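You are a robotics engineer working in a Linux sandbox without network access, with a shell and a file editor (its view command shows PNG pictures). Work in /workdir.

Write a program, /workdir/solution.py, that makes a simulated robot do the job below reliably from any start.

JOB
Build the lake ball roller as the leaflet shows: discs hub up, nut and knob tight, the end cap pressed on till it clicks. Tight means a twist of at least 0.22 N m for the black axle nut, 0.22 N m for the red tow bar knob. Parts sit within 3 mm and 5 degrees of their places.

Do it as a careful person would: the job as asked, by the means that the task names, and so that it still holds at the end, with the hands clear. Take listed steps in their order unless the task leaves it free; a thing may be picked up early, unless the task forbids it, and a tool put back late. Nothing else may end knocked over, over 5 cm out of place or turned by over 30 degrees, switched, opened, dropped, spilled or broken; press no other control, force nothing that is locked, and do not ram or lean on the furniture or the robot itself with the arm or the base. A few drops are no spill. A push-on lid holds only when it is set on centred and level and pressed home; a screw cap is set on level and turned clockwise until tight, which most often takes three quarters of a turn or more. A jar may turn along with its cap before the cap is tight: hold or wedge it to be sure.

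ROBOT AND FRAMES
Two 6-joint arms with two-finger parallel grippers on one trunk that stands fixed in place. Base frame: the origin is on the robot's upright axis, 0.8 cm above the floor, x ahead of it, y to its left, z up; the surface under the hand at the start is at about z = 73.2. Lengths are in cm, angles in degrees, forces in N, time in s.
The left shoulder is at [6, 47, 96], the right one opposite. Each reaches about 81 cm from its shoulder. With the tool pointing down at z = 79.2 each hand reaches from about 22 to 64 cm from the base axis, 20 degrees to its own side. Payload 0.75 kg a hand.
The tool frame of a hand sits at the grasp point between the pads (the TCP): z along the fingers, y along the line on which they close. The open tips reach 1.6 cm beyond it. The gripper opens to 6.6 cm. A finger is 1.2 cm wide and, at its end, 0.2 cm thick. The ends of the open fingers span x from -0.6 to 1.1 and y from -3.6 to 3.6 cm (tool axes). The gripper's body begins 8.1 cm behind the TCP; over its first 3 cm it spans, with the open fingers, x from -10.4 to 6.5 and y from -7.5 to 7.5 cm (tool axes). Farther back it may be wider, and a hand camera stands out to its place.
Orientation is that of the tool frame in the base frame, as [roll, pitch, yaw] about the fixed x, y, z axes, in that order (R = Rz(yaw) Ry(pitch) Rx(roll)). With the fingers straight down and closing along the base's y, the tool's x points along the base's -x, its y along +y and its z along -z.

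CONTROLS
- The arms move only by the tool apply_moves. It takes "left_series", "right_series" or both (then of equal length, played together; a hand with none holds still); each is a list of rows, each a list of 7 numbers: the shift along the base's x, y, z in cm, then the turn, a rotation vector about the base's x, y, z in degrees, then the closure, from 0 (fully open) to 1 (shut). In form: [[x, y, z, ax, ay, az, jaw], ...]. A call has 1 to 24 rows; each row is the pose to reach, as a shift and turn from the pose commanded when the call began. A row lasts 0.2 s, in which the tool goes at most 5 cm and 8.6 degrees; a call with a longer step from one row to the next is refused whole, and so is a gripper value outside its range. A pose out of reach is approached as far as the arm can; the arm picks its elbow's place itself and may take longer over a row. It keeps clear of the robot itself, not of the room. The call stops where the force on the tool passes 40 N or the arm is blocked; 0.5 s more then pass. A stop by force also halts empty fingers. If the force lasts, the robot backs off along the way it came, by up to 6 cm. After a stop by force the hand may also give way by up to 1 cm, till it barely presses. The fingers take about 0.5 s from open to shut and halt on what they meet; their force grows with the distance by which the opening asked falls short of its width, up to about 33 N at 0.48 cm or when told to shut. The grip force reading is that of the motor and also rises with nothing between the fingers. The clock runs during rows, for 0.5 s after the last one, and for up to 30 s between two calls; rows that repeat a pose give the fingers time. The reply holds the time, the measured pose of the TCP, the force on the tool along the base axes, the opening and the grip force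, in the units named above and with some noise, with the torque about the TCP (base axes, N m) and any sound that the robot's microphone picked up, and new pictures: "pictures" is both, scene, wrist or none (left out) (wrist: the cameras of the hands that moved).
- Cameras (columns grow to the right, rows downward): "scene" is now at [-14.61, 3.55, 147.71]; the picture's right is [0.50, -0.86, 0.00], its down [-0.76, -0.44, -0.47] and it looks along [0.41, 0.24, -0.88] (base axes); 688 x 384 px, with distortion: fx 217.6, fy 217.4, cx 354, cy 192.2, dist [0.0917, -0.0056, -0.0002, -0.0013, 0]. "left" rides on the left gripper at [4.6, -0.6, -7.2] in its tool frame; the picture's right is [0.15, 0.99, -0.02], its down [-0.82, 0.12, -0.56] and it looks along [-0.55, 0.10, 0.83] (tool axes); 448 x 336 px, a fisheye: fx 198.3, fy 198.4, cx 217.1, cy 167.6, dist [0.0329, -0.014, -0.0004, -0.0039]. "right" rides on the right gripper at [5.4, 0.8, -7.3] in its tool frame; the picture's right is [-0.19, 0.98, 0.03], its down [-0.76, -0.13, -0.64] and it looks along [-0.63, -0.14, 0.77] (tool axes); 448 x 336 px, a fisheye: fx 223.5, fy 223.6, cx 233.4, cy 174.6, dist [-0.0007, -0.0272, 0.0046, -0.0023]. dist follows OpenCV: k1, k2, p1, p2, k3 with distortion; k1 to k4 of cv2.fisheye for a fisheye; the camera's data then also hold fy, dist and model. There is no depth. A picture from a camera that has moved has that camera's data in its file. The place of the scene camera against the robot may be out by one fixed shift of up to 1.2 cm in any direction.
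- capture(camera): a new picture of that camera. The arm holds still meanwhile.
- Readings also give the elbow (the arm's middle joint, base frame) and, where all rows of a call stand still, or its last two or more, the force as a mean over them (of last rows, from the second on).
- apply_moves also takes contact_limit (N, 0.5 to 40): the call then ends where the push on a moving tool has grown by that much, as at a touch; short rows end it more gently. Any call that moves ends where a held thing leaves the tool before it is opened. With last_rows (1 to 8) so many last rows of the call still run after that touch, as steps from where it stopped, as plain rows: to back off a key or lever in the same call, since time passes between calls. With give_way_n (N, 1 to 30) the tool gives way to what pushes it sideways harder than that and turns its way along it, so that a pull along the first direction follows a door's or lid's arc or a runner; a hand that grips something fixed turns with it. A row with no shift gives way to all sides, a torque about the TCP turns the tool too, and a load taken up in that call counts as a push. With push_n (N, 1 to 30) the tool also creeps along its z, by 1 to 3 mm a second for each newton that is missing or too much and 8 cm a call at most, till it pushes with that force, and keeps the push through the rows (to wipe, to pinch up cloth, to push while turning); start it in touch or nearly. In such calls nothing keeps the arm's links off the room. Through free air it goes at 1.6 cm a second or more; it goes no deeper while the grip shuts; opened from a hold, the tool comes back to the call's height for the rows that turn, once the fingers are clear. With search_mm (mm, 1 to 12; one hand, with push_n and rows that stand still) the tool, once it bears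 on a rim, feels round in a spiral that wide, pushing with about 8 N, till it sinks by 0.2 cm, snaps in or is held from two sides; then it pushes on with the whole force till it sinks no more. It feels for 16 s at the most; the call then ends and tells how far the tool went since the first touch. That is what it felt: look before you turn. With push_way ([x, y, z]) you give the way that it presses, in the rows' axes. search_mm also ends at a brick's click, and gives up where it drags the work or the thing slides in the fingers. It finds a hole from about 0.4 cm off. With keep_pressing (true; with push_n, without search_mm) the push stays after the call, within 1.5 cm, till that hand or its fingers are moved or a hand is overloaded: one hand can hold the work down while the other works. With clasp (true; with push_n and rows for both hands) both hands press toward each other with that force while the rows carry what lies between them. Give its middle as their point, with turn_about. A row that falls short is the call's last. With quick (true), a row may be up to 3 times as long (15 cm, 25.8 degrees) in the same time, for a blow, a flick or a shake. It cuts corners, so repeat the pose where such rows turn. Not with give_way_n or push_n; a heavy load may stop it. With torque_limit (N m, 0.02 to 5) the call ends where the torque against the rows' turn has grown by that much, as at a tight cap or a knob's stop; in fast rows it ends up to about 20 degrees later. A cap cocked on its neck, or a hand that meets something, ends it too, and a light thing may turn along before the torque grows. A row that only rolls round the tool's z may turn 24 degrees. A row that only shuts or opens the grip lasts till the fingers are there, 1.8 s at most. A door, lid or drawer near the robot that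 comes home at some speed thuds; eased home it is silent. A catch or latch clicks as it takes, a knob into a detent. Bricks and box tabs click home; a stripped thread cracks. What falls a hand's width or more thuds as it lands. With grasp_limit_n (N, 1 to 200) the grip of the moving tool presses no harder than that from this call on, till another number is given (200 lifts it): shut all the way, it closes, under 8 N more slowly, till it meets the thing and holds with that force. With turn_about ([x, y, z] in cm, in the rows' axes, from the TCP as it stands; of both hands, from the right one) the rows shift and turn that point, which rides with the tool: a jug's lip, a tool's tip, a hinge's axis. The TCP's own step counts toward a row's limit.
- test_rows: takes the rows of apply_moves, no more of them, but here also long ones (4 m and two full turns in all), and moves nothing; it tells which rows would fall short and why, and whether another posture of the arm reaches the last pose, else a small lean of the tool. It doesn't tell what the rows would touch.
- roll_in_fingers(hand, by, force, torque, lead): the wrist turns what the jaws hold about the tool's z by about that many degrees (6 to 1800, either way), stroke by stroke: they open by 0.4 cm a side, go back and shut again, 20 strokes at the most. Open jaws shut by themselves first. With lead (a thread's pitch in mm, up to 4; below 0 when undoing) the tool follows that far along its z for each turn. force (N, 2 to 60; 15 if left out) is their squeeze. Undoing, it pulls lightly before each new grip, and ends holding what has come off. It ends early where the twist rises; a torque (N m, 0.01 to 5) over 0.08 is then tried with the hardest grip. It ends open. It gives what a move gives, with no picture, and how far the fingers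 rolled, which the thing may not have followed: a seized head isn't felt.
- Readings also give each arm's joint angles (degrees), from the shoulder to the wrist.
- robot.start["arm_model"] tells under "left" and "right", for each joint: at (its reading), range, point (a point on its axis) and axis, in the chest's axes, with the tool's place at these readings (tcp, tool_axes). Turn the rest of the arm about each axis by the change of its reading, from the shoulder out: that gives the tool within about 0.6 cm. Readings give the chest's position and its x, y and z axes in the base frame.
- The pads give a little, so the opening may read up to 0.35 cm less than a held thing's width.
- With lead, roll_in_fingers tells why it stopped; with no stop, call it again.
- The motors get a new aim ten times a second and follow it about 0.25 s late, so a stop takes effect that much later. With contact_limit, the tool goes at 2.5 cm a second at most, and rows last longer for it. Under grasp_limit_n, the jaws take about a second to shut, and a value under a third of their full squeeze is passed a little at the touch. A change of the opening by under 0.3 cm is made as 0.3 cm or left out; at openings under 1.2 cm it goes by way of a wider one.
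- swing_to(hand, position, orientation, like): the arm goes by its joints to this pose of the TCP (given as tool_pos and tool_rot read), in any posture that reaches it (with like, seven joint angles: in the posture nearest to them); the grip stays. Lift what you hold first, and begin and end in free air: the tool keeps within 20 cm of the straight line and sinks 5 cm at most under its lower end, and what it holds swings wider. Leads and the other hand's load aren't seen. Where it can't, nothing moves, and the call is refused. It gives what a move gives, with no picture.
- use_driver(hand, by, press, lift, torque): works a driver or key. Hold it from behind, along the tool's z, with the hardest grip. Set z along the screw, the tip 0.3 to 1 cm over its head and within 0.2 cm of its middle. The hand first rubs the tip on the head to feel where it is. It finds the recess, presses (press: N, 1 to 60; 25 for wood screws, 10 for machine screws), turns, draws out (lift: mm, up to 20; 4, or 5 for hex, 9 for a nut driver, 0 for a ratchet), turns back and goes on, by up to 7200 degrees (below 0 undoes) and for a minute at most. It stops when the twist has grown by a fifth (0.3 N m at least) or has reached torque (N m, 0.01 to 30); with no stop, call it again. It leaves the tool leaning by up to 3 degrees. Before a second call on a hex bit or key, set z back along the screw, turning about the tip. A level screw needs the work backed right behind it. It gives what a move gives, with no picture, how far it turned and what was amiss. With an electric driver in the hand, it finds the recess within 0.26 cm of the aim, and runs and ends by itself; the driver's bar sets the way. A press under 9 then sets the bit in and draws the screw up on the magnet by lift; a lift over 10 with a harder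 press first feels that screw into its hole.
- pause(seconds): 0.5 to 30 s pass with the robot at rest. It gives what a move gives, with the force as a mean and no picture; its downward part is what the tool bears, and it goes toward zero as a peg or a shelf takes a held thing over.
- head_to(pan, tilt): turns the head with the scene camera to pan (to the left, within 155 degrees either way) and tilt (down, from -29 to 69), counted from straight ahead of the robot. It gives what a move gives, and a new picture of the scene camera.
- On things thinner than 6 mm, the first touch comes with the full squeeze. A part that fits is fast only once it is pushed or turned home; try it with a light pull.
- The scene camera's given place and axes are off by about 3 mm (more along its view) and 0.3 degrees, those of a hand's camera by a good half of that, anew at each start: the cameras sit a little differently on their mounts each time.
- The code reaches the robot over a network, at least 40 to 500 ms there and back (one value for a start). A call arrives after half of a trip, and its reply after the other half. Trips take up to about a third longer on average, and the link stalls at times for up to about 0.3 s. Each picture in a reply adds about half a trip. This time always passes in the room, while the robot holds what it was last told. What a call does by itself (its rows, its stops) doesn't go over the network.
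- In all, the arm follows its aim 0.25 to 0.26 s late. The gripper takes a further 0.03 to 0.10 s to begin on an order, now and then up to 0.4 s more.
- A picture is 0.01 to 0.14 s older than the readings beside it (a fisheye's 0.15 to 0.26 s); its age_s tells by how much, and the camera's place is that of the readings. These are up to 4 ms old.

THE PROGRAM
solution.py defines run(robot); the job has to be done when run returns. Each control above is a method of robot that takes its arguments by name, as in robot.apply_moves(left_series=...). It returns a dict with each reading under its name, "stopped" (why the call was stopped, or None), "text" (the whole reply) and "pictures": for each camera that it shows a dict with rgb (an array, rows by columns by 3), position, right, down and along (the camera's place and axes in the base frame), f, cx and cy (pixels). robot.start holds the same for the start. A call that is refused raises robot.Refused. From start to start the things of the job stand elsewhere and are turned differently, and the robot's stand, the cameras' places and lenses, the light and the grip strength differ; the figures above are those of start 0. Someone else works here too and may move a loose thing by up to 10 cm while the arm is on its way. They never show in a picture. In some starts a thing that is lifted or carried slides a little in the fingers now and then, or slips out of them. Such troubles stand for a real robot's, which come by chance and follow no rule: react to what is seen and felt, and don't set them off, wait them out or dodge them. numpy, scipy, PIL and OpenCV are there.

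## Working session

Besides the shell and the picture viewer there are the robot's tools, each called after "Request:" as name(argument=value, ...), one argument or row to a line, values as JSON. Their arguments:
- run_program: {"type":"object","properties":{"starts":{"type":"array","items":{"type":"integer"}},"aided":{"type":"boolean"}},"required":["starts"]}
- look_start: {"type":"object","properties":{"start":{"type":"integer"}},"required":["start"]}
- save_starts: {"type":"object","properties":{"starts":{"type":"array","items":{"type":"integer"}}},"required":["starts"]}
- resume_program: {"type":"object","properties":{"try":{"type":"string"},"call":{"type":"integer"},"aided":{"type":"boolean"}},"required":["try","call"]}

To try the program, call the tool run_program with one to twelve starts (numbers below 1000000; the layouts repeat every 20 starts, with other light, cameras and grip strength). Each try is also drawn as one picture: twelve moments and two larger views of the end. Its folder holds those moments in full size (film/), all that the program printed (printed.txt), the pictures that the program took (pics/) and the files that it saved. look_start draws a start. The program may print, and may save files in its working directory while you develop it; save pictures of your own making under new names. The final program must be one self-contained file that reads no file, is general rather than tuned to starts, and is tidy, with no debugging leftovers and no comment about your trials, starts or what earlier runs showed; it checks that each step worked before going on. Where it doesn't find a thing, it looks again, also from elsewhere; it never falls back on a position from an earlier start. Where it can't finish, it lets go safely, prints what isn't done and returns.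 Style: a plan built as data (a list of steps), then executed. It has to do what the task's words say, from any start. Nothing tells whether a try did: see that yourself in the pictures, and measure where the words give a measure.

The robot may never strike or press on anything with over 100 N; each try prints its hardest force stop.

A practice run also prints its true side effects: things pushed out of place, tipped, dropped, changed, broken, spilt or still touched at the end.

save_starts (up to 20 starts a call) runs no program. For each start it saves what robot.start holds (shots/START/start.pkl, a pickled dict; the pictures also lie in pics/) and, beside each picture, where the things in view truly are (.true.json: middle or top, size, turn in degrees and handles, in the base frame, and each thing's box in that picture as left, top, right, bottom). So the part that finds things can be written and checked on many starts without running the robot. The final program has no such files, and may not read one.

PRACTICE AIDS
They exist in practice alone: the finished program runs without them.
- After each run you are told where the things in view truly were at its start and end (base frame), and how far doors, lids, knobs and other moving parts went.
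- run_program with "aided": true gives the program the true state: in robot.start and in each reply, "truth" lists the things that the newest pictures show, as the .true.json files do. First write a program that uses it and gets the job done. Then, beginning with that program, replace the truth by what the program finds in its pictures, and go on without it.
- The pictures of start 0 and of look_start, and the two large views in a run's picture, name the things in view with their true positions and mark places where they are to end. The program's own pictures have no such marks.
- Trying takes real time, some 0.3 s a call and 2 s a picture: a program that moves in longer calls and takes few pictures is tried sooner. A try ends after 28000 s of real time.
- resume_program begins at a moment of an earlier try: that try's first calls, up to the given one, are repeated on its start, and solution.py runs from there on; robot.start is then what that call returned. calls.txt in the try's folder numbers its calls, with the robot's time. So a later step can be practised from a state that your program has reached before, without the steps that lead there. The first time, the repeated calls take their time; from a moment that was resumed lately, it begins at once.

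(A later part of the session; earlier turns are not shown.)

```bash
cd /workdir && cat src/c_map.py src/d_plan.py src/e_hand.py
```

```text
# ---------------------------------------------------------------------------------------------
# The map: where things stand, adjusted together with the errors of the arms and cameras
# ---------------------------------------------------------------------------------------------

@dataclass(eq=False)
class Thing:
    kind: Kind
    place: np.ndarray           # x and y of its foot
    yaw: float
    rest: float                 # height of its foot over the table
    there: bool = True
    credit: float = 0.0         # summed quality of its sightings
    misses: int = 0
    nearest: float = 1e3        # distance of the closest sighting


CLAMP_SPAN = 23.3


class Map:
    SCENE_SPREAD = np.array([0.7, 0.7, 0.7, 0.3, 0.3, 0.3])
    VIEW_SPREAD = np.array([0.07, 0.07, 0.07, 0.15, 0.15, 0.15])
    TABLE = 74.0

    def __init__(self, arms):
        self.arms, self.views, self.things = arms, [], []
        self.table, self.scene_error = self.TABLE, np.zeros(6)

    def pose(self, thing):
        return pose_of([*thing.place, self.table + thing.rest], rot_z(thing.yaw))

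    def middle(self, thing):
        return np.array([*thing.place, self.table + thing.rest + thing.kind.middle[2]])

    def place_view(self, view):
        if view.arm:
            view.pose = view.arm.true_pose(view.q, view.torque) @ view.mount
        else:
            view.pose = pose_of(view.given[:3, 3] + self.scene_error[:3], rot(self.scene_error[3:]) @ view.given[:3, :3])

    def present(self, kind):
        """The things of a kind that are believed to be on the table, the surest first."""
        things = [t for t in self.things if t.there and t.kind is kind]
        return sorted(things, key=lambda t: t.misses - t.credit)

    def add(self, view):
        """Takes a picture into the map, and returns what it shows as {thing: sighting}."""
        self.place_view(view)
        view.sort_colours(self.table)
        settled = sum(v.arm is view.arm and len(v.sightings) > 3 for v in self.views) >= 3
        self.views.append(view)
        if view.arm and not settled:
            self.anchor(view)
        expected = [(t.kind, self.pose(t)) for t in self.things if t.there and self.faces(view, t)]
        sightings = [s for s in view.find(KINDS, self.table, expected) if not self.on_frame(s.kind, s.pose[:2, 3])]
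        shown = self.match(view, sightings, 1.2 if settled else 2.0, True)
        self.adjust()
        for thing, sighting in shown.items():
            thing.credit, thing.misses = thing.credit + sighting.quality, 0
            distance = np.linalg.norm(self.middle(thing) - view.eye)
            if distance < 1.2 * thing.nearest:
                thing.yaw, thing.nearest = heading(sighting.pose[:, 0]), distance
        for thing in self.things:
            if thing.there and thing not in shown and self.faces(view, thing) and self.shows_bare(view, thing):
                thing.misses += 1
                thing.there = thing.misses < min(2, thing.credit)
            thing.there = thing.there and not self.on_frame(thing.kind, thing.place)
        return shown

    def anchor(self, view):
        """Ties a picture from a barely known arm to the things that cannot be mistaken."""
        for kinds, gate in (((ORANGE, GREEN, KNOB, BOBBIN, BAR), 6.0), (KINDS, 2.5)):
            self.match(view, view.find(kinds, self.table), gate, False)
            self.adjust()

    def match(self, view, sightings, gate, extend):
        shown = {}
        for sighting in sorted(sightings, key=lambda s: -s.quality):
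            known = [t for t in self.present(sighting.kind) if t not in shown]
            thing = min(known, key=lambda t: gap(t.place, sighting.pose[:, 3]), default=None)
            if thing is None or gap(thing.place, sighting.pose[:, 3]) > gate:
                if not extend:
                    continue
                thing = Thing(sighting.kind, sighting.pose[:2, 3].copy(), heading(sighting.pose[:, 0]), sighting.kind.rest)
                self.things.append(thing)
            shown[thing] = sighting
        view.sightings = [[thing, sighting.pixel, 1.0] for thing, sighting in shown.items()]
        return shown

    def shows_bare(self, view, thing):
        """Whether the picture shows plain wood where the thing should be."""
        middle = self.middle(thing)
        pixels = view.project(middle + 0.6 * (carry(self.pose(thing), thing.kind.body) - middle))
        return view.inside(pixels).all() and view.sample(view.wood, pixels).mean() > 0.85

    def faces(self, view, thing):
        middle = self.middle(thing)
        return gap(middle, view.eye) < 1.5 * (view.eye[2] - self.table) and view.inside(view.project(middle))

    def frame(self):
        """Pose of the clamped frame, x pointing from the tow bar to the axle; None until it is found."""
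        clamps = self.present(CLAMP)
        pairs = [(a, b) for a in clamps for b in clamps if a.place[1] > b.place[1] and abs(gap(a.place, b.place) - CLAMP_SPAN) < 1.2]
        if not pairs:
            return None
        a, b = max(pairs, key=lambda pair: min(t.credit for t in pair))
        return pose_of([*(a.place + b.place) / 2, self.table], rot_z(heading(a.place - b.place)))

    def on_frame(self, kind, place):
        frame = self.frame()
        if frame is None or kind is CLAMP:
            return False
        along, across = (place - frame[:2, 3]) @ frame[:2, :2]
        return abs(along) < CLAMP_SPAN / 2 + 2 and abs(across) < 1.8

    def adjust(self, rounds=3):
        """Bundle adjustment of the arms' errors, the scene camera, the table's height and the things' places."""
        size = len(Arm.SPREAD)
        first = {arm: i * size for i, arm in enumerate(self.arms)}
        scene = len(self.arms) * size
        table = scene + 6
        column = {thing: table + 1 + 2 * i for i, thing in enumerate(self.things)}
        stiffness = np.r_[np.tile(Arm.SPREAD, len(self.arms)), self.SCENE_SPREAD, 1.0, [50.0] * (2 * len(column))] ** -2.0
        for _ in range(rounds):
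            state = np.r_[(*(arm.error for arm in self.arms), self.scene_error, self.table - self.TABLE, [0] * (2 * len(column)))]
            normal, pull = np.diag(stiffness), -stiffness * state
            for view in self.views:
                if not view.sightings:
                    continue
                points = np.array([self.middle(thing) for thing, _, _ in view.sightings])
                pixels = view.project(points)
                miss = (np.array([pixel for _, pixel, _ in view.sightings]) - pixels).ravel()
                slopes = np.stack([view.project(points + 1e-3 * way) - pixels for way in np.eye(3)], 2) * 1e3
                arms = points - (view.tool[:3, 3] if view.arm else view.eye)
                by_pose = np.concatenate([-slopes, np.cross(slopes, arms[:, None]) * DEG], 2).reshape(-1, 6)
                rows = np.zeros((len(miss), len(state)))
                if view.arm:
                    rows[:, first[view.arm]:first[view.arm] + size] = by_pose @ view.sensitivity
                else:
                    rows[:, scene:table] = by_pose
                rows[:, table] = slopes[:, :, 2].ravel()
                for i, (thing, _, _) in enumerate(view.sightings):
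                    rows[2 * i:2 * i + 2, column[thing]:column[thing] + 2] = slopes[i, :, :2]
                blur = 0.3 ** 2 + (0.04 * np.linalg.norm(slopes, axis=(1, 2))) ** 2
                noise = np.repeat(blur / [weight for _, _, weight in view.sightings], 2)
                trust = np.linalg.inv(np.diag(noise) + by_pose * self.VIEW_SPREAD ** 2 @ by_pose.T)
                normal += rows.T @ trust @ rows
                pull += rows.T @ trust @ miss
                view.last = rows, trust, miss, noise, blur
            change = np.linalg.solve(normal, pull)
            for arm in self.arms:
                arm.error += change[first[arm]:first[arm] + size]
            self.scene_error += change[scene:table]
            self.table += change[table]
            for thing, at in column.items():
                thing.place = thing.place + change[at:at + 2]
            for view in self.views:
                self.place_view(view)
                if view.sightings:
                    rows, trust, miss, noise, blur = view.last
                    left = (noise * (trust @ (miss - rows @ change))).reshape(-1, 2)
                    for entry, error in zip(view.sightings, (left ** 2).sum(1) / blur):
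                        entry[2] = 1 / (1 + error / 5)


# ---------------------------------------------------------------------------------------------
# Keeping clear: the hand and arm as points, the room as upright blocks
# ---------------------------------------------------------------------------------------------

def lattice(xs, ys, zs, step=1.6):
    axes = [np.linspace(a, b, 1 + int(np.ceil((b - a) / step))) for a, b in (xs, ys, zs)]
    points = np.stack(np.meshgrid(*axes), -1).reshape(-1, 3)
    return points[np.any((points == points.min(0)) | (points == points.max(0)), axis=1)]


FINGER_TIP = np.array([-0.1, 0, 1.6])
HAND_BODY = np.vstack([lattice((-3.3, 3.6), (-7.7, 7.7), (-10.2, -7.7)),       # rail
                       lattice((-11.5, -3.3), (-2.6, 2.6), (-14, -9.6)),       # bracket
                       lattice((3.6, 7.2), (-2.8, 2.8), (-10.5, -7.2))])       # camera


def hand_points(width):
    """The hand's surface in its tool frame, fingers first."""
    sections = [(z, *(np.interp(-z, [-1.6, 4.8, 7.7], v) for v in ([-0.1, -2.7, -3.3], [1, 3.2, 3.6], [0.2, 2.8, 3.2])))
                for z in (1.6, 0.6, -0.5, -1.8, -3.2, -4.8, -6.3)]
    fingers = [(x, side * (width / 2 + y), z) for z, back, front, thick in sections for side in (-1, 1)
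               for x in (back, (back + front) / 2, front) for y in (0, thick)]
    return np.vstack([fingers, HAND_BODY])


def post(place, radius, top, yaw=0.0, length=0.0, width=0.0):
    """An upright block with rounded corners."""
    return [place[0], place[1], np.cos(yaw * DEG), np.sin(yaw * DEG), length / 2, width / 2, radius, top]


def distances(points, posts):
    """Distance of each point from the nearest block."""
    x, y, cos, sin, length, width, radius, top = np.asarray(posts).T
    dx, dy = points[:, :1] - x, points[:, 1:2] - y
    flat = np.hypot(np.maximum(abs(dx * cos + dy * sin) - length, 0), np.maximum(abs(dy * cos - dx * sin) - width, 0)) - radius
    above = points[:, 2:] - top
    return np.where((flat > 0) & (above > 0), np.hypot(flat, above), np.maximum(flat, above)).min(1)


class Space:
    """The room as one arm finds it, with its fingers at some width and perhaps a load in them."""

    LINKS = np.r_[[4.5] * 6, [4.0] * 12, [3.8] * 4]
    MARGIN = 2.5

    def __init__(self, arm, posts, table, width, load=()):
        self.arm, self.posts, self.table = arm, np.array(posts), table
        self.points = np.vstack([hand_points(width), np.reshape(load, (-1, 3))])
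        self.may_touch = np.r_[:24, len(self.points) - len(load):len(self.points)]

    def clearance(self, q, reaching=False):
        """Room left at these joint angles. When reaching, the fingertips and the load may be at the table."""
        tool = self.arm.true_pose(q)
        elbow, wrist = self.arm.chain(q + self.arm.error[:6])[:2]
        links = np.vstack([np.linspace((self.arm.shoulder + elbow) / 2, elbow, 6), np.linspace(elbow, wrist, 12),
                           carry(tool, np.outer([-19, -17, -15, -13], UP))])
        points = carry(tool, self.points)
        heights = points[:, 2] - self.table
        if reaching:
            heights[self.may_touch] = np.inf
        return min(heights.min(), distances(points, self.posts).min(), (distances(links, self.posts) - self.LINKS).min())

    def passable(self, a, b, least):
        steps = 2 + int(effort(a, b) / 2.5)
        order = sorted(np.linspace(0, 1, steps), key=lambda t: abs(t - 0.5) % 0.25)
        return all(self.clearance(q) >= least(q) for q in (a + (b - a) * t for t in order))

    def detours(self, q):
        """Postures with the wrist drawn up and in from that of q."""
        wrist, tool = self.arm.chain(q)[1:3]
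        out = wrist - self.arm.shoulder
        reach = np.hypot(*out[:2])
        postures = [q]
        for height in {max(wrist[2], z) for z in (wrist[2] + 6, wrist[2] + 14, 122, 130, 138)}:
            for radius in {reach, max(reach - 7, 22), max(reach - 15, 22), 26}:
                shift = [*out[:2] * (radius / reach - 1), height - wrist[2]]
                posture = self.arm.read_joints(shifted(tool, shift))
                if np.all((posture > Arm.LOW) & (posture < Arm.HIGH)) and abs(posture - q)[3:].max() < 90:
                    postures.append(posture)
        return postures

    def route(self, start, goal):
        """The shortest of a set of ways from one posture to another that keeps clear; None if none does."""
        ends = [(q, self.clearance(q) - 0.3) for q in (start, goal)]

        def least(q):
            return min(self.MARGIN, *(room + 0.06 * effort(q, end) for end, room in ends))

        outs, ins = self.detours(start), self.detours(goal)
        known = {}

        def free(a, b):
            key = a.tobytes() + b.tobytes()
            if key not in known:
                known[key] = a is b or self.passable(a, b, least)
            return known[key]

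        ways = sorted(([start, a, b, goal] for a in outs for b in ins),
                      key=lambda way: sum(effort(p, q) + 4 * (p is not q) for p, q in zip(way, way[1:])))
        for way in ways:
            if free(*way[:2]) and free(*way[2:]) and free(*way[1:3]):
                return [q for q, after in zip(way, way[1:] + [None]) if q is not after]
        return None


def effort(a, b):
    """About how far the hand's points go from one posture to another."""
    return float(np.linalg.norm((a - b) * [0.9, 0.9, 0.65, 0.35, 0.4, 0.25]))


# ---------------------------------------------------------------------------------------------
# Moving a hand
# ---------------------------------------------------------------------------------------------

class Trouble(Exception):
    """A step did not work."""


class Hand:
    """Drives one arm. Its joints trail their command by friction, which is learnt and made up for."""

    OPEN = 6.6
    TRAIL = np.array([0.16, 0.8, 0.5, 0.18, 0.25, 0.22])
    DROOP = np.array([0.0, 0.3, 0.4, 0.0, 0.0, 0.0])
    DROOP_PER_NM = np.array([0.0, 0.1, 0.0, 0.0, 0.0, 0.0])

    def __init__(self, robot, name):
        self.robot, self.name = robot, name
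        self.arm = Arm(name, np.add(robot.start['chest position'], robot.start['arm_model'][name]['point'][1]))
        self.note(robot.start)
        self.aim, self.jaw = None, 0.0
        self.way = np.ones(6)
        self.learnt = {1: np.zeros(6), -1: np.zeros(6)}
        self.regain()

    def note(self, reply):
        self.reply = reply
        axes = Rotation.from_euler('xyz', reply[self.name + '_tool_rot'], degrees=True).as_matrix()
        self.q = self.arm.read_joints(pose_of(reply[self.name + '_tool_pos'], axes))
        self.width = reply[self.name + '_width']

    @property
    def pose(self):
        return self.arm.true_pose(self.q)

    @property
    def lag(self):
        return wrap(self.q - self.arm.read_joints(self.aim))

    def usual_lag(self, q, way):
        learnt = np.where(way > 0, self.learnt[1], self.learnt[-1])
        return self.DROOP + self.DROOP_PER_NM * self.arm.levers(q)[1] - way * self.TRAIL + learnt

    def send(self, aims, picture=False, **options):
        """Plays commanded poses, one a row. Returns why it stopped early, or None."""
        poses = [self.aim]
        for aim in aims:
            last = poses[-1]
            shift, turn = aim[:3, 3] - last[:3, 3], rot_vector(aim[:3, :3] @ last[:3, :3].T)
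            parts = 1 + int(max(np.linalg.norm(shift) / 4.9, np.linalg.norm(turn) / 8.4))
            poses += [pose_of(last[:3, 3] + shift * t, rot(turn * t) @ last[:3, :3]) for t in np.arange(1, parts + 1) / parts]
        poses = poses[1:]
        while poses:
            count = 1
            while count < min(24, len(poses)) and np.linalg.norm(rot_vector(poses[count][:3, :3] @ self.aim[:3, :3].T)) < 150:
                count += 1
            batch, poses = poses[:count], poses[count:]
            rows = [[*(p[:3, 3] - self.aim[:3, 3]), *rot_vector(p[:3, :3] @ self.aim[:3, :3].T), self.jaw] for p in batch]
            extra = {'pictures': 'wrist'} if picture and not poses else {}
            self.note(self.robot.apply_moves(**{self.name + '_series': np.array(rows).tolist()}, **options, **extra))
            self.aim = batch[-1]
            if self.reply['stopped']:
                stopped = self.reply['stopped']
                note('STOP', stopped)
                if 'now the measured' in stopped:
                    self.aim = self.arm.read_pose(self.q)
                else:
                    self.regain()
                return stopped
        return None

    def regain(self):
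        """Commands the pose that the tool has, after a call that left the command unknown."""
        q = self.q
        self.aim = self.arm.read_pose(q)
        turn = Rotation.from_matrix(self.aim[:3, :3]).as_euler('xyz', degrees=True)
        self.note(self.robot.swing_to(hand=self.name, position=self.aim[:3, 3].tolist(), orientation=turn.tolist(),
                                      like=np.insert(q, 2, 0).tolist()))

    def follow(self, postures, keep=False, learn=True, hold=1, **options):
        """Goes through joint readings, one a row. With keep, joints that go on as before keep their present lag."""
        way, mark, last = self.way.copy(), self.q.copy(), self.q
        kept, actual = np.full(6, keep), self.lag - self.usual_lag(self.q, self.way)
        run, aims = np.zeros(6), []
        for q in postures:
            turned = (q - mark) * way < -0.12
            way[turned] *= -1
            mark = np.where(turned | ((q - mark) * way > 0), q, mark)
            run = np.where(turned, 0, run) + (q - last) * way
            kept &= ~turned
            aims.append(self.arm.read_pose(q - self.usual_lag(q, way) - kept * actual))
            last = q
        stopped = self.send(aims + aims[-1:] * hold, **options)
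        self.way = way
        if learn and not stopped:
            surprise = np.clip(self.lag - self.usual_lag(self.q, way), -0.8, 0.8) * (run > 1.0)
            for sign, learnt in self.learnt.items():
                learnt += 0.4 * surprise * (way == sign)
        return stopped

    def travel(self, goal, space, **options):
        """Goes to a posture by a way that keeps clear, slower where there is little room."""
        corners = space.route(self.q, goal)
        if corners is None:
            raise Trouble(f'the {self.name} arm finds no clear way')
        postures = []
        for a, b in zip(corners, corners[1:]):
            length = effort(a, b) + 1e-6
            marks = paces(length, lambda s: np.clip(1.6 * space.clearance(a + (b - a) * s / length), 1.0, 4.5), b is goal)
            postures += [a + (b - a) * s / length for s in marks]
        stopped = self.follow(postures, **options)
        if stopped:
            raise Trouble(f'the {self.name} arm was stopped on its way: {stopped}')

    def line(self, start, end, pace=2.0, about=None):
        """Joint readings along the straight way of a point of the tool between two true poses."""
        about = np.zeros(3) if about is None else about
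        a, b = carry(start, about), carry(end, about)
        turn = rot_vector(end[:3, :3] @ start[:3, :3].T)
        length = max(np.linalg.norm(b - a), 0.3 * np.linalg.norm(turn), 1e-6)
        postures = []
        for share in paces(length, lambda s: pace, True) / length:
            axes = rot(turn * share) @ start[:3, :3]
            postures.append(self.arm.joints(pose_of(a + (b - a) * share - axes @ about, axes), -3))
        if any(q is None for q in postures):
            raise Trouble(f'the {self.name} arm cannot reach')
        return postures

    def slide(self, end, pace=2.0, start=None, **options):
        return self.follow(self.line(self.pose if start is None else start, end, pace), keep=True, **options)

    def miss(self, pose, point):
        return carry(self.pose, point) - carry(pose, point)

    def settle(self, pose, point, tolerance, tries=4):
        """Brings a point of the tool to its place by a run-up from above, repeated until it is near enough."""
        goal, higher = self.arm.joints(pose, -3), self.arm.joints(shifted(pose, 0.5 * UP), -6)
        if goal is None or higher is None:
            raise Trouble(f'the {self.name} arm cannot reach')
        way = np.where(abs(goal - higher) > 0.03, np.sign(goal - higher), self.way)
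        run_up = np.clip((goal - higher) * 3, -3, 3) + way * [0.45, 0.3, 0.3, 0.7, 0.7, 0.7]
        back = self.arm.read_pose(goal - run_up - self.usual_lag(goal, -way))
        lag, offset = self.usual_lag(goal, way), np.zeros(3)
        forth = [self.arm.read_pose(goal - run_up * share - lag) for share in (0.7, 0.45, 0.25, 0.12, 0.04, 0, 0)]
        for attempt in range(tries):
            stopped = self.send([shifted(aim, offset) for aim in [back, back] + forth])
            if stopped:
                raise Trouble(f'the {self.name} arm was stopped: {stopped}')
            self.way = way.copy()
            miss = self.miss(pose, point)
            note('settle', attempt, miss, self.q - goal)
            if np.hypot(*miss[:2]) < tolerance and abs(miss[2]) < 0.1 + tolerance:
                break
            offset -= miss * (0.9 if attempt == 0 else 0.6)

    def grip(self, width, hold=3, **options):
        self.jaw = float(np.clip(1 - width / self.OPEN, 0, 1))
        return self.send([self.aim] * hold, **options)

    def view(self):
        """The picture of the last reply, or a new one."""
        if self.name not in (self.reply.get('pictures') or {}):
            self.send([self.aim], picture=True)
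        return View(self.reply['pictures'][self.name], self.arm, self.q)


def paces(length, limit, gentle_end):
    """Marks along a way, with steps no longer than limit(mark), easing in and out."""
    marks, at = [], 0.0
    while at < length:
        at += min(limit(at), 0.8 + 1.2 * at, (0.08 if gentle_end else 1.5) + 0.5 * (length - at))
        marks.append(min(at, length))
    return np.array(marks)
```

```bash
cd /workdir && cat src/f_job.py src/g_plan.py logwrap.py dev.py lv.py
```

```text
# ---------------------------------------------------------------------------------------------
# The job
# ---------------------------------------------------------------------------------------------

SHOULDER = 22.6                 # height at which the rods narrow to their threaded tips
LEAN = 35                       # at this lean the hand's camera looks down along a held part
PARKED = {'left': pose_of([18, 62, 112], leaning(220, 0)), 'right': pose_of([20, -52, 112], leaning(180, 0))}
OUTLOOKS = {                    # x, y, azimuth and lean of the survey's pictures
    'right': [(42, -26, 180, 0), (36, -8, 100, 25), (42, -30, 0, 30), (38, -18, -50, 20)],
    'left': [(42, 58, 180, 0), (42, 14, 180, 0), (34, 2, -100, 20), (42, 28, -55, 30), (44, 50, -30, 30),
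             (40, 64, 60, 30), (42, 36, 30, 30), (38, 14, 0, 25)],
}


@dataclass(eq=False)
class Rod:
    name: str
    along: float                # its place on the frame
    top: float
    level: float = 0.8          # height of what is stacked on it
    stack: list = field(default_factory=list)
    offset: np.ndarray = field(default_factory=lambda: np.zeros(3))


@dataclass
class Load:
    """A part in the fingers."""
    kind: Kind
    pose: np.ndarray            # in the tool's frame
    lean: float
    width: float                # of the fingers on it

    @property
    def foot(self):
        return self.pose[:3, 3]

    @property
    def points(self):
        body = self.kind.body
        outline = lattice((-7.6, 7.6), (-2, 2), (0, 0.8)) if self.kind is BAR else body[::1 + len(body) // 40]
        return carry(self.pose, outline)

    def tool_at(self, foot, azimuth):
        axes = leaning(azimuth, self.lean)
        return pose_of(foot - axes @ self.foot, axes)


def grasp_pose(kind, foot, azimuth, lean):
    """Tool pose at which the part's axis runs through the lowest corner of the pads."""
    axes = leaning(azimuth, lean)
    forward = np.interp(lean, [0, 25], [-0.55, 0.15])
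    return pose_of(foot + kind.grip * UP + forward * rot_z(azimuth)[:, 0] - axes @ FINGER_TIP, axes)


def opening(kind):
    return min(Hand.OPEN, kind.span + 2.2)


def strain(q):
    """A cost for postures near the joints' ends, a stretched elbow or a straight wrist."""
    return float(np.sum(np.maximum(0, [20, 10, 30, 20, 20, 15] - np.minimum(q - Arm.LOW, Arm.HIGH - q)) * [1, 1, 2, 1, 2, 1]))


class Job:
    def __init__(self, robot):
        self.robot = robot
        self.left, self.right = Hand(robot, 'left'), Hand(robot, 'right')
        self.map = Map([self.left.arm, self.right.arm])
        self.rods = {'axle': Rod('axle', 2.88, 26.6), 'tow bar': Rod('tow bar', 2.88 - ROD_SPAN, 25.1)}

    # -- the room --------------------------------------------------------------------------

    def on_rod(self, rod, height):
        return carry(self.map.frame(), [rod.along, 0, height]) + rod.offset

    def loose(self, kind):
        """The things of a kind that are still to be fitted."""
        used = sum(part is kind for rod in self.rods.values() for part, _ in rod.stack)
        return self.map.present(kind)[:kind.count - used]

    def posts(self, skip=None):
        table, frame = self.map.table, self.map.frame()
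        posts = [post((-10, 0), 0, 92, 0, 48, 130)]
        if frame is None:
            return posts + [post((60, 20), 0, table + 28, 0, 44, 110)]
        posts.append(post(frame[:, 3], 0, table + 2, heading(frame[:, 0]), 27, 3))
        for rod in self.rods.values():
            if rod is not skip:
                posts.append(post(self.on_rod(rod, 0), 0.5, table + rod.top))
            for kind, level in rod.stack:
                place = self.on_rod(rod, 0) - (kind is BAR) * frame[:3, 0] * ROD_SPAN / 2
                if rod is not skip or level < rod.level - 3 or kind.radius > 5:
                    posts += self.blocks(kind, place, table + level, heading(frame[:, 0]))
        for kind in KINDS[:-1]:
            for thing in self.loose(kind):
                if thing is not skip:
                    posts += self.blocks(kind, thing.place, table + thing.rest, thing.yaw)
        return posts

    @staticmethod
    def blocks(kind, place, foot, yaw):
        if kind is BAR:
            return [post(place, 0, foot + kind.height, yaw, 15.2, 4)]
        if kind in (ORANGE, GREEN):
            return [post(place, kind.radius, foot + 0.4), post(place, kind.span / 2, foot + kind.height)]
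        return [post(place, kind.radius, foot + kind.height)]

    def space(self, hand, load=None, width=None, skip=None):
        width = width or (load.width if load else hand.OPEN)
        return Space(hand.arm, self.posts(skip), self.map.table, width, load.points if load else ())

    def go(self, hand, pose, load=None, **options):
        goal = hand.arm.joints(pose, -3)
        if goal is None:
            raise Trouble(f'the {hand.name} arm cannot reach')
        hand.travel(goal, self.space(hand, load), **options)

    def park(self, hand):
        if np.linalg.norm(hand.pose[:3, 3] - PARKED[hand.name][:3, 3]) > 4:
            self.go(hand, PARKED[hand.name])

    def look(self, hand, pose):
        self.go(hand, pose, hold=2, picture=True)
        view = hand.view()
        self.map.add(view)
        return view

    def survey(self):
        for hand in (self.left, self.right):
            self.park(hand)
        self.map.add(View(self.robot.head_to(pan=18, tilt=52)['pictures']['scene']))
        for hand in (self.right, self.left):
            for x, y, azimuth, lean in OUTLOOKS[hand.name]:
                self.look(hand, pose_of([x, y, 110], leaning(azimuth, lean)))
            self.park(self.right)

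    # -- picking up and putting down -------------------------------------------------------

    def grasps(self, hand, kind, pose, skip=None, leans=(LEAN, 28, 43, 20)):
        """Ways to take a part at this pose as (cost, azimuth, lean), the best first."""
        space = self.space(hand, width=opening(kind), skip=skip)
        azimuths = heading(pose[:, 0]) + np.arange(0, 360, kind.period) if kind.period else np.arange(0, 360, 12)
        options = []
        for lean in leans:
            for azimuth in azimuths:
                tool = grasp_pose(kind, pose[:3, 3], azimuth, lean)
                postures = [hand.arm.joints(shifted(tool, rise * UP), 3) for rise in (6, 0)]
                if any(q is None for q in postures):
                    continue
                room = min(space.clearance(q, True) for q in (*postures, np.mean(postures, 0)))
                if room > 0.4:
                    cost = 6 * abs(lean - LEAN) + 60 / min(room, 3) + max(map(strain, postures)) + 0.5 * effort(postures[0], hand.q)
                    options.append((cost, azimuth, lean))
            if options and min(options)[0] < 70:
                break
        return sorted(options)

    def inspect(self, view, kind, pose, reach):
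        """Exact pose of a part that stands near this one, from its top face; None if it is not there."""
        turns = (-20, -10, 0, 10, 20, 30) if kind.period == 60 else (0,)
        pose = view.seek_face(kind.face, pose, reach, turns=turns)
        pose, support = view.fit_face(kind.face, pose, 0.1, 10 * bool(kind.period))
        note('inspect', kind.name, pose[:3, 3], support)
        return pose if support > 0.55 else None

    def pick(self, hand, thing):
        """Takes a thing from the table. Returns the load, or None if it is not to be had there."""
        kind = thing.kind
        hand.jaw = 1 - opening(kind) / hand.OPEN
        for _ in range(3):
            planned = self.map.pose(thing)
            options = self.grasps(hand, kind, planned, thing)
            if not options:
                return None
            _, azimuth, lean = options[0]
            note('pick', hand.name, kind.name, thing.place, np.array(options[0]))
            view = self.look(hand, shifted(grasp_pose(kind, planned[:3, 3], azimuth, lean), 6 * UP))
            seen = self.inspect(view, kind, self.map.pose(thing), 1.0) if thing.there else None
            if seen is None:
                thing.there = False
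                return None
            twist = wrap(heading(seen[:, 0]) - azimuth, kind.period) if kind.period else 0
            thing.yaw = heading(seen[:, 0])
            if abs(twist) < 15:
                break
        foot = np.r_[seen[:2, 3], self.map.table + thing.rest]
        tool = grasp_pose(kind, foot, azimuth + twist, lean)
        hand.slide(tool)
        miss = hand.miss(tool, FINGER_TIP)
        note('down', miss)
        if np.hypot(*miss[:2]) > 0.25 or abs(miss[2]) > 0.2:
            hand.settle(tool, FINGER_TIP, 0.15, 3)
        hand.grip(0, picture=True)
        thing.there = False
        view = hand.view()
        view.sort_colours(self.map.table)
        taken = self.inspect(view, kind, pose_of(foot, seen[:3, :3]), 0.8)
        note('grip', hand.width)
        load = Load(kind, np.linalg.inv(hand.pose) @ (seen if taken is None else taken), lean, hand.width)
        hand.slide(shifted(hand.pose, 6 * UP))
        return load

    def regard(self, hand, load):
        """Measures anew how the part sits in the fingers."""
        view = hand.view()
        view.sort_colours(self.map.table)
        face = load.kind.face
        pose = view.seek_face(face, hand.pose @ load.pose, 0.6, rises=(0, -0.5))
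        pose, support = view.fit_face(face, pose, 0.5, 3 * bool(load.kind.period))
        pose = np.linalg.inv(hand.pose) @ pose
        note('regard', (np.linalg.inv(load.pose) @ pose)[:3, 3], support, hand.width - load.width)
        load.pose = pose
        return view

    def free_spot(self, kind):
        """A clear place on the table that both hands reach, as its pose and the right hand's ways to it."""
        posts = [p[:-1] + [1e3] for p in self.posts()]
        spots = np.array([[x, y, self.map.table] for x in np.arange(23, 56, 1.5) for y in np.arange(-20, 20, 1.5)])
        room = distances(spots, posts) - kind.radius
        reach = np.max([np.hypot(*(spots - hand.arm.shoulder)[:, :2].T) for hand in (self.left, self.right)], 0)
        for i in np.argsort(np.maximum(reach, 58) - 3 * np.minimum(room, 5))[:30]:
            pose = pose_of(spots[i])
            if room[i] > 1.2 and self.grasps(self.left, kind, pose):
                yield pose

    def relay(self, thing):
        """The right hand sets a thing down where the left one reaches it."""
        hand = self.right
        self.park(self.left)
        load = self.pick(hand, thing)
        if load:
            for pose in self.free_spot(load.kind):
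                options = self.grasps(hand, load.kind, pose_of(pose[:3, 3], rot_z(0)), leans=[load.lean])
                if options:
                    break
            tool = load.tool_at(pose[:3, 3], options[0][1])
            self.go(hand, shifted(tool, 5 * UP), load, picture=True)
            self.regard(hand, load)
            tool = load.tool_at(pose[:3, 3] - 0.1 * UP, options[0][1])
            hand.slide(tool, 1.5, learn=False)
            placed = hand.pose @ load.pose
            note('put', pose[:3, 3], placed[:3, 3], rot_vector(placed[:3, :3] @ rot_z(-heading(placed[:, 0]))))
            hand.grip(opening(load.kind))
            hand.slide(shifted(hand.pose, 6 * UP))
            self.map.things.append(Thing(load.kind, placed[:2, 3], heading(placed[:, 0]), 0.0, credit=thing.credit))
        self.park(hand)

    def fetch(self, kind):
        """Gets a part of this kind into the left hand."""
        axle = self.on_rod(self.rods['axle'], 0)
        for _ in range(6):
            things = sorted(self.loose(kind), key=lambda t: gap(t.place, axle))
            near = [t for t in things if self.grasps(self.left, kind, self.map.pose(t), t)]
            if near:
                load = self.pick(self.left, near[0])
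                if load:
                    return load
            elif things:
                self.relay(things[0])
        raise Trouble(f'no {kind.name} found')

    # -- fitting ---------------------------------------------------------------------------

    def approach(self, load, rod, foot, lowest, azimuths):
        """The azimuth at which the load goes from this point down to a height with the most ease."""
        hand, options = self.left, []
        space = Space(hand.arm, self.posts(rod), self.map.table, opening(load.kind))
        for azimuth in azimuths:
            tool = load.tool_at(foot, azimuth)
            postures = [hand.arm.joints(shifted(tool, rise * UP), 3) for rise in (2.5, 0, lowest - foot[2])]
            if all(q is not None for q in postures):
                room = min(space.clearance(q) for q in postures)
                bias = abs(wrap(azimuth - heading(foot - hand.arm.shoulder) - 30))
                options.append((60 / np.clip(room, 0.01, 3) + max(map(strain, postures)) + 0.2 * bias, azimuth))
        if not options:
            raise Trouble(f'the {rod.name} is out of reach')
        return min(options)[1]

    def sight_tip(self, view, rod):
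        guess = pose_of(self.on_rod(rod, rod.top))
        face = (ring(0.3, 0),)
        pose, support = view.fit_face(face, view.seek_face(face, guess, 0.3), 0.2)
        note('tip', pose[:3, 3] - guess[:3, 3], support)

    def thread(self, kind, rod):
        hand, load = self.left, self.fetch(kind)
        over = self.on_rod(rod, rod.top + 1.0)
        lowest = max(rod.level + 0.1, rod.top - 8.0 - kind.grip)
        azimuth = self.approach(load, rod, over, self.map.table + lowest, range(0, 360, 10))
        self.go(hand, load.tool_at(over + 1.5 * UP, azimuth), load, picture=True)
        self.regard(hand, load)
        start = load.tool_at(over, azimuth)
        hand.settle(start, load.foot, 0.07)
        for height in (max(SHOULDER + 0.8, lowest), lowest):
            end = load.tool_at(self.on_rod(rod, height), azimuth)
            stopped = hand.slide(end, 0.5, start=pose_of(hand.pose[:3, 3] * UP + start[:3, 3] * (1 - UP), start[:3, :3]), contact_limit=7, learn=False, picture=True)
            note('descend', height, hand.miss(end, load.foot), np.array(hand.reply['left_force']))
            view = hand.view()
            view.sort_colours(self.map.table)
            if stopped:
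                hand.send([hand.aim] * 3, push_n=6, search_mm=4, push_way=[0, 0, -1], picture=True)
                note('search', hand.miss(end, load.foot), hand.reply['text'].split('\n')[-3:])
                hand.regain()
                hand.slide(shifted(hand.pose, -hand.miss(end, load.foot) * UP), 0.5, contact_limit=7, learn=False, picture=True)
                note('descend', height, hand.miss(end, load.foot))
            elif kind is not SLEEVE:
                self.sight_tip(view, rod)
        hand.grip(opening(kind))
        hand.slide(shifted(start, (1.5 - kind.grip) * UP), start=hand.pose)
        rod.stack.append((kind, rod.level))
        rod.level += kind.height
        self.go(hand, shifted(start, (4 - kind.grip) * UP - 9 * rot_z(azimuth)[:, 0]), hold=2, picture=True)

    def bridge(self, kind, rod):
        hand, load = self.left, self.fetch(kind)
        frame = self.map.frame()
        tow = self.rods['tow bar']

        def middle(height):
            return (self.on_rod(rod, height) + self.on_rod(tow, height)) / 2

        over = middle(rod.top + 0.7)
        azimuth = self.approach(load, rod, over, middle(rod.level)[2], heading(frame[:, 0]) + np.array([0, 180]))
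        self.go(hand, load.tool_at(over + 1.5 * UP, azimuth), load, picture=True)
        self.regard(hand, load)
        yaw = heading((load.tool_at(over, azimuth) @ load.pose)[:, 0])
        azimuth += wrap(heading(frame[:, 0]) - yaw, 180)
        note('bar tilt', (load.tool_at(over, azimuth) @ load.pose)[:3, 2])
        start = load.tool_at(over, azimuth)
        hand.settle(start, load.foot, 0.05, 6)
        for height in (rod.top - 0.8, tow.top - 0.8, rod.level):
            end = load.tool_at(middle(height), azimuth)
            stopped = hand.slide(end, 0.4, start=pose_of(hand.pose[:3, 3] * UP + start[:3, 3] * (1 - UP), start[:3, :3]), contact_limit=6, learn=False, picture=True)
            note('descend', height, hand.miss(end, load.foot), np.array(hand.reply['left_force']))
            if stopped:
                hand.send([hand.aim] * 3, push_n=4, search_mm=4, push_way=[0, 0, -1], picture=True)
                note('search', hand.miss(end, load.foot), hand.reply['text'].split('\n')[-3:])
                hand.regain()
        hand.grip(opening(kind))
        hand.slide(shifted(start, 2 * UP), picture=True)
        rod.stack.append((kind, rod.level))
        rod.level = tow.level = rod.level + kind.height


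# ---------------------------------------------------------------------------------------------
# The leaflet's steps
# ---------------------------------------------------------------------------------------------

PLAN = [
    *[('thread', kind, 'axle') for kind in (BUSH, ORANGE, SPACER, GREEN, SPACER, GREEN, SPACER, GREEN, SPACER, ORANGE, BUSH)],
    *[('thread', kind, 'tow bar') for kind in (SLEEVE, BOBBIN, SLEEVE)],
    ('bridge', BAR, 'axle'),
]


def run(robot):
    job = Job(robot)
    job.survey()
    for action, kind, rod in PLAN:
        checkpoint(job, kind.name)
        getattr(job, action)(kind, job.rods[rod])
    checkpoint(job, 'end')
    job.park(job.left)

# ---- DEV ONLY ----
import pickle as _pk, traceback as _tb
LOG = []
class _Spy:
    def __init__(s, robot):
        s._r = robot; s.start = robot.start; s.Refused = robot.Refused; s.tag = ''
        LOG.append(dict(name='start', k={}, r=robot.start, tag=''))
    def __getattr__(s, name):
        f = getattr(s._r, name)
        def g(**k):
            r = f(**k); LOG.append(dict(name=name, k=k, r=r, tag=s.tag)); return r
        return g
NOTES = []
def note(*a):
    NOTES.append((len(LOG) - 1, ' '.join(np.array2string(x, precision=2, suppress_small=True) if isinstance(x, np.ndarray) else ('%.2f' % x if isinstance(x, float) else str(x)) for x in a)))
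_run = run
def run(robot):
    try: _run(_Spy(robot))
    except Exception: note(_tb.format_exc()); print(_tb.format_exc()[-700:])
    finally:
        _pk.dump(LOG, open('log.pkl', 'wb')); open('notes.txt', 'w').write('\n'.join('%d %s' % n for n in NOTES) + '\n')
def _flat(job):
    M = job.map; ix = {t: i for i, t in enumerate(M.things)}
    views = [dict({k: v for k, v in w.__dict__.items() if k not in ('rgb','image','colours','wood','tone','last','arm','sightings')}, arm=w.arm and w.arm.name, sightings=[[ix[t], *r] for t, *r in w.sightings]) for w in M.views]
    return dict(views=views, things=[dict(t.__dict__, kind=t.kind.name) for t in M.things], map={k: v for k, v in M.__dict__.items() if k not in ('arms','views','things')},
        hands={h.name: dict({k: v for k, v in h.__dict__.items() if k not in ('robot','arm','reply')}, error=h.arm.error) for h in (job.left, job.right)},
        rods={n: dict(r.__dict__, stack=[(k.name, l) for k, l in r.stack]) for n, r in job.rods.items()},
        job={k: v for k, v in job.__dict__.items() if k not in ('robot','left','right','map','rods')})
def checkpoint(job, tag):
    job.robot.tag = tag; note('=====', tag); _pk.dump(_flat(job), open('state_%03d.pkl' % (len(LOG) - 1), 'wb'))
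def restore(robot, d):
    K = {k.name: k for k in KINDS}; g = Hand.regain; Hand.regain = lambda s: None; job = Job(robot); Hand.regain = g; M = job.map
    for h in (job.left, job.right):
        x = dict(d['hands'][h.name]); h.arm.error = x.pop('error'); h.__dict__.update(x)
    M.__dict__.update(d['map']); M.things = [Thing(**dict(t, kind=K[t['kind']])) for t in d['things']]; job.__dict__.update(d['job'])
    for x in d['views']:
        w = View.__new__(View); w.__dict__.update(x, arm=x['arm'] and getattr(job, x['arm']).arm, sightings=[[M.things[i], *r] for i, *r in x['sightings']]); M.views.append(w)
    for n, r in d['rods'].items(): job.rods[n].__dict__.update(r, stack=[(K[k], l) for k, l in r['stack']])
    return job
import glob,pickle,sys,time,re,json
for f in sorted(glob.glob('/workdir/src/[a-g]_*.py')): exec(compile(open(f).read(),f,'exec'))
from lv import getlog,pics,reading,sheet
np.set_printoptions(precision=2,suppress=True,linewidth=220)
def mkarms(): return {'left':Arm('left',[6,47,96]),'right':Arm('right',[6,-47,96])}
def rpose(r,h): return pose_of(r[h+'_tool_pos'],Rotation.from_euler('xyz',r[h+'_tool_rot'],degrees=True).as_matrix())
def mkview(L,i,c,arms):
    p=L[i]['r']['pictures'][c]
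    if c=='scene': return View(p)
    return View(p,arms[c],arms[c].read_joints(rpose(reading(L,i),c)))
def truth(run,s,which='start'):
    T={}
    for c in ('scene','left','right'):
        for t in json.load(open(f'/workdir/shots/{s%20}/pics/000_{c}.true.json'))['things']: T[tuple(t['centre'])]=t
    return list(T.values())
def draw(v,items,s=2,box=None):
    im=cv2.resize(v.rgb,None,fx=s,fy=s,interpolation=cv2.INTER_CUBIC)
    for pts,col in items:
        for u in v.project(pts): cv2.circle(im,tuple(np.int32((u+.5)*s-.5)),0 if s<3 else 1,col,-1)
    return im
def survey(run,s):
    L=getlog(run,s); arms=mkarms(); M=Map(list(arms.values()))
    for i,c,p in pics(L):
        if i==0 or L[i]['tag']=='shape': continue
        v=mkview(L,i,c,arms); v.shown=M.add(v); v.i=i
    return M,arms,L
import pickle,glob,cv2,numpy as np,sys
def getlog(run,st="*"):
    return pickle.load(open(glob.glob(f'/workdir/runs/{int(run):03d}_start{st}/log.pkl')[0],'rb'))
def pics(L): return [(i,c,p) for i,e in enumerate(L) for c,p in (e['r'].get('pictures') or {}).items()]
def sheet(ims,name,cols=3,s=1.4,labels=None):
    H=max(i.shape[0] for i in ims);W=max(i.shape[1] for i in ims);o=[]
    for k,i in enumerate(ims):
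        z=np.zeros((H,W,3),np.uint8); z[:i.shape[0],:i.shape[1]]=i
        z=cv2.resize(z,None,fx=s,fy=s,interpolation=cv2.INTER_CUBIC)
        if labels is not None: cv2.putText(z,str(labels[k]),(4,16),0,0.55,(255,0,255),2)
        o.append(z)
    while len(o)%cols: o.append(o[0]*0)
    cv2.imwrite(f'/workdir/view/{name}.png',np.vstack([np.hstack(o[i:i+cols]) for i in range(0,len(o),cols)])[:,:,::-1])
def reading(L,i):
    while 'left_tool_pos' not in L[i]['r']: i-=1
    return L[i]['r']
```

```bash
cd /workdir && for s in 0 4 7; do echo "--- $s"; grep -v '^ ' runs/010_start$s/notes.txt | head -70 | cut -c1-150; done; ls runs/010_start7
```

```text
--- 0
24 ===== white bush
24 pick left white bush [32.13  7.36] [100.89  84.    35.  ]
25 inspect white bush [32.12  7.31 73.  ] 1.00
26 down [-0.12 -0.05  0.08]
27 inspect white bush [31.8   7.35 73.01] 1.00
27 grip 2.59
30 regard [ 0.02 -0.   -0.02] 0.91 0.00
31 settle 0 [ 0.02 -0.03 -0.14] [-0.06  0.24 -0.21  0.35  0.16 -0.48]
32 descend 23.40 [-0.07  0.19 -0.16] [-1.1  0.4  3.7]
32 tip [-0.24 -0.08  0.01] 0.94
33 STOP stopped in row 4 (left hand): the force on the tool changed by as much as was asked; the commanded pose now lies on the row's line, as far alo
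34 descend 18.40 [-0.14  0.06  4.1 ] [-0.1 -0.6  3.8]
36 search [-0.17  0.01 -3.99] ['chest position: [0.0, -0.0, 96.0]', 'chest axes: [[1.0, 0.0, 0.0], [0.0, 1.0, 0.0], [0.0, 0.0, 1.0]]', 'head pan, tilt
38 STOP stopped in row 11 (left hand): the force on the tool changed by as much as was asked; the commanded pose now lies on the row's line, as far al
39 descend 18.40 [-0.2   0.01 -0.16]
42 ===== orange disc
42 pick left orange disc [60.69 11.75] [90.09 12.   35.  ]
42 Traceback (most recent call last):
<run_path>.Trouble: the left arm finds no clear way

--- 4
24 ===== white bush
24 pick left white bush [50.92 14.36] [61.1 36.  35. ]
25 inspect white bush [50.87 14.3  73.96] 1.00
26 down [ 0.08  0.02 -0.  ]
27 inspect white bush [50.98 14.26 73.98] 0.95
27 grip 2.49
29 regard [-0.01  0.   -0.02] 0.89 0.00
30 settle 0 [ 0.07  0.21 -0.01] [-0.11 -0.04  0.14 -0.37 -0.07  0.19]
31 settle 1 [-0.02 -0.13  0.04] [ 0.14  0.22 -0.5   0.03  0.47 -0.02]
32 settle 2 [-0.01 -0.04  0.16] [ 0.01  0.1  -0.54  0.21  0.54 -0.36]
33 descend 23.40 [ 0.07  0.12 -0.01] [ 1.  -1.6  3.3]
33 tip [-0.05 -0.02 -0.02] 0.92
34 descend 18.40 [-0.05  0.05  0.04] [ 1.  -1.1  4.2]
34 tip [-0.06 -0.02 -0.04] 0.94
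37 ===== orange disc
37 pick left orange disc [70.1 37.9] [61.71 24.   35.  ]
38 inspect orange disc [70.19 37.89 73.89] 1.00
39 down [ 0.15 -0.08  0.15]
40 inspect orange disc [70.33 37.55 73.97] 0.89
40 grip 3.08
42 regard [-0.02 -0.01  0.05] 0.86 0.00
43 settle 0 [-0.06  0.   -0.07] [-0.06  0.12 -0.2   0.34  0.35 -0.57]
44 STOP stopped in row 5 (left hand): the force on the tool changed by as much as was asked; the commanded pose now lies on the row's line, as far alo
45 descend 23.40 [-0.17 -0.04  1.9 ] [-4.5  3.1 -1.9]
47 search [-0.11  0.06 -5.75] ['chest position: [0.0, -0.0, 95.99]', 'chest axes: [[1.0, 0.0, 0.0], [0.0, 1.0, 0.0001], [0.0, -0.0001, 1.0]]', 'head p
49 STOP stopped in row 1 (left hand): the force on the tool changed by as much as was asked; the commanded pose now lies on the row's line, as far alo
50 descend 23.40 [-0.14  0.05 -6.13]
51 STOP stopped in row 4 (left hand): the force on the tool changed by as much as was asked; the commanded pose now lies on the row's line, as far alo
52 descend 18.00 [-0.13 -0.02 -1.09] [-0.6 -0.1  2. ]
54 search [-0.1   0.12 -8.9 ] ['chest position: [0.0, -0.0, 95.99]', 'chest axes: [[1.0, 0.0, 0.0], [0.0, 1.0, 0.0], [0.0, 0.0, 1.0]]', 'head pan, til
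56 STOP stopped in row 4 (left hand): the force on the tool changed by as much as was asked; the commanded pose now lies on the row's line, as far alo
57 descend 18.00 [-0.24  0.07 -9.12]
60 ===== black spacer
60 pick left black spacer [51.08 31.86] [ 71.18 216.    35.  ]
63 inspect black spacer [51.03 31.91 73.93] 1.00
64 down [0.12 0.17 0.03]
65 inspect black spacer [50.97 31.97 73.99] 0.93
65 grip 2.26
69 regard [-0.02  0.02 -0.06] 0.91 0.00
70 settle 0 [-0.05  0.05 -0.04] [-0.06 -0.1   0.2   0.12 -0.06 -0.32]
71 settle 1 [ 0.03 -0.07  0.09] [-0.07  0.16 -0.5   0.44  0.34 -0.32]
72 settle 2 [-0.02  0.05  0.21] [-0.08  0.17 -0.84  0.35  0.97 -0.36]
73 settle 3 [-0.01 -0.03  0.02] [-0.08  0.14 -0.39  0.42  0.37 -0.44]
74 descend 23.40 [-0.05 -0.08 -0.07] [2.  0.1 3.8]
74 tip [-0.08  0.04  0.06] 0.94
75 descend 17.90 [0.04 0.01 0.05] [ 0.1 -0.7  4.8]
75 tip [-0.08  0.01 -0.05] 0.97
78 ===== green disc
78 pick left green disc [54.25 41.93] [ 69.33 264.    35.  ]
81 inspect green disc [54.22 41.96 73.97] 1.00
82 down [ 0.1  -0.03  0.16]
83 inspect green disc [54.39 41.99 74.02] 0.95
83 grip 3.08
87 regard [-0.05 -0.05  0.03] 0.78 0.00
88 settle 0 [ 0.01  0.03 -0.06] [-0.12  0.09 -0.11  0.32  0.1  -0.2 ]
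89 descend 23.40 [-0.02 -0.05  0.06] [ 0.8 -0.8  3.4]
89 tip [-0.08  0.03  0.04] 0.83
90 descend 18.00 [0.03 0.01 0.11] [ 1.  -0.6  4.5]
90 tip [-0.09  0.01 -0.01] 1.00
93 ===== black spacer
93 pick left black spacer [57.2   2.81] [155.57 312.    35.  ]
93 Traceback (most recent call last):
<run_path>.Trouble: the left arm finds no clear way

--- 7
23 ===== white bush
23 pick left white bush [29.58  7.67] [61.38 48.   35.  ]
24 inspect white bush [29.61  7.62 74.43] 1.00
25 down [0.03 0.   4.66]
26 settle 0 [-0.09  0.31  4.25] [-0.2  -5.17  0.78  1.02  4.11 -2.56]
27 settle 1 [-0.09  0.31  4.25] [-0.2  -5.17  0.78  1.02  4.11 -2.56]
28 settle 2 [0.   0.37 4.  ] [-0.56 -5.08  0.88  1.5   3.6  -2.77]
29 inspect white bush [29.34  7.59 74.4 ] 0.30
29 grip 0.00
32 regard [ 0.03  0.13 -0.55] 0.17 0.00
33 settle 0 [0.43 0.79 9.22] [ -0.82   3.72 -22.42   2.44  18.51 -10.05]
34 settle 1 [-0.42  0.39  1.88] [ 0.6  -0.19 -3.36 -0.72  4.66 -0.74]
35 settle 2 [-0.17 -0.14  0.87] [ 0.83  0.62 -2.5  -0.47  3.22  0.04]
36 settle 3 [-0.12  0.04  0.27] [ 0.54  0.65 -1.39 -0.66  2.1   0.31]
37 STOP stopped in row 1 (left hand): the force on the tool changed by as much as was asked; the commanded pose now lies on the row's line, as far alo
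38 descend 23.40 [-0.17 -0.42  4.37] [0.5 0.2 2.3]
40 STOP stopped in row 3 (left hand): it sank and bears again, or is held from two sides; the commanded pose is now the measured one
40 search [ 1.31  0.31 -2.88] ['chest axes: [[1.0, 0.0, 0.0], [0.0, 1.0, 0.0], [0.0, 0.0, 1.0]]', 'head pan, tilt: [18.0, 51.9]', 'stopped in row 3 (l
42 descend 23.40 [ 1.21  0.28 -0.51]
43 STOP stopped in row 1 (left hand): the force on the tool changed by as much as was asked; the commanded pose now lies on the row's line, as far alo
44 descend 18.40 [1.06 0.23 4.66] [0.1 1.  3.1]
46 STOP stopped in row 3 (left hand): it sank and bears again, or is held from two sides; the commanded pose is now the measured one
46 search [2.27 0.63 1.43] ['chest axes: [[1.0, 0.0, 0.0], [0.0, 1.0, 0.0], [0.0, 0.0, 1.0]]', 'head pan, tilt: [18.0, 51.9]', 'stopped in row 3 (left
48 STOP stopped in row 3 (left hand): the force on the tool changed by as much as was asked; the commanded pose now lies on the row's line, as far alo
49 descend 18.40 [2.25 0.67 1.44]
52 ===== orange disc
52 pick left orange disc [36.45 58.3 ] [ 57.65 108.    35.  ]
54 inspect orange disc [36.43 58.24 74.39] 1.00
55 down [ 0.1  -0.15  0.06]
56 inspect orange disc [36.6  58.27 74.39] 0.82
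56 grip 2.95
59 regard [0.01 0.   0.03] 0.94 0.00
60 settle 0 [ 0.04  0.   -0.13] [-0.11  0.17  0.01  0.2  -0.11 -0.28]
61 descend 23.40 [-0.02 -0.09  0.05] [0.1 0.  3.5]
61 tip [-0.02  0.02  0.07] 0.83
62 STOP stopped in row 5 (left hand): the force on the tool changed by as much as was asked; the commanded pose now lies on the row's line, as far alo
63 descend 18.00 [ 0.08 -0.17  4.45] [-0.1 -0.1  5. ]
65 search [ 0.01  0.14 -0.21] ['chest position: [-0.01, -0.01, 96.02]', 'chest axes: [[1.0, 0.0, -0.0001], [0.0, 1.0, 0.0001], [0.0001, -0.0001, 1.0]]
67 STOP stopped in row 2 (left hand): the force on the tool changed by as much as was asked; the commanded pose now lies on the row's line, as far alo
68 descend 18.00 [ 0.1   0.09 -0.21]
71 ===== black spacer
71 pick left black spacer [55.55 29.03] [103.93  84.    35.  ]
73 inspect black spacer [55.72 29.01 74.33] 0.95
74 down [ 0.2  -0.25  0.26]
75 settle 0 [0.19 0.02 0.13] [-0.07  0.22 -0.69 -0.13  0.29  0.  ]
76 settle 1 [ 0.24 -0.15  0.2 ] [ 0.04 -0.49  0.45 -0.16 -0.86  0.65]
77 settle 2 [-0.25  0.12 -0.1 ] [ 0.07 -0.74  1.75 -0.14 -0.88  1.18]
78 inspect black spacer [55.62 28.97 74.41] 0.89
78 grip 2.28
79 Traceback (most recent call last):
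<run_path>.Trouble: the left arm finds no clear way

calls.txt
film
film.png
log.pkl
notes.txt
pics
printed.txt
solution.py
state_023.pkl
state_052.pkl
state_071.pkl
```

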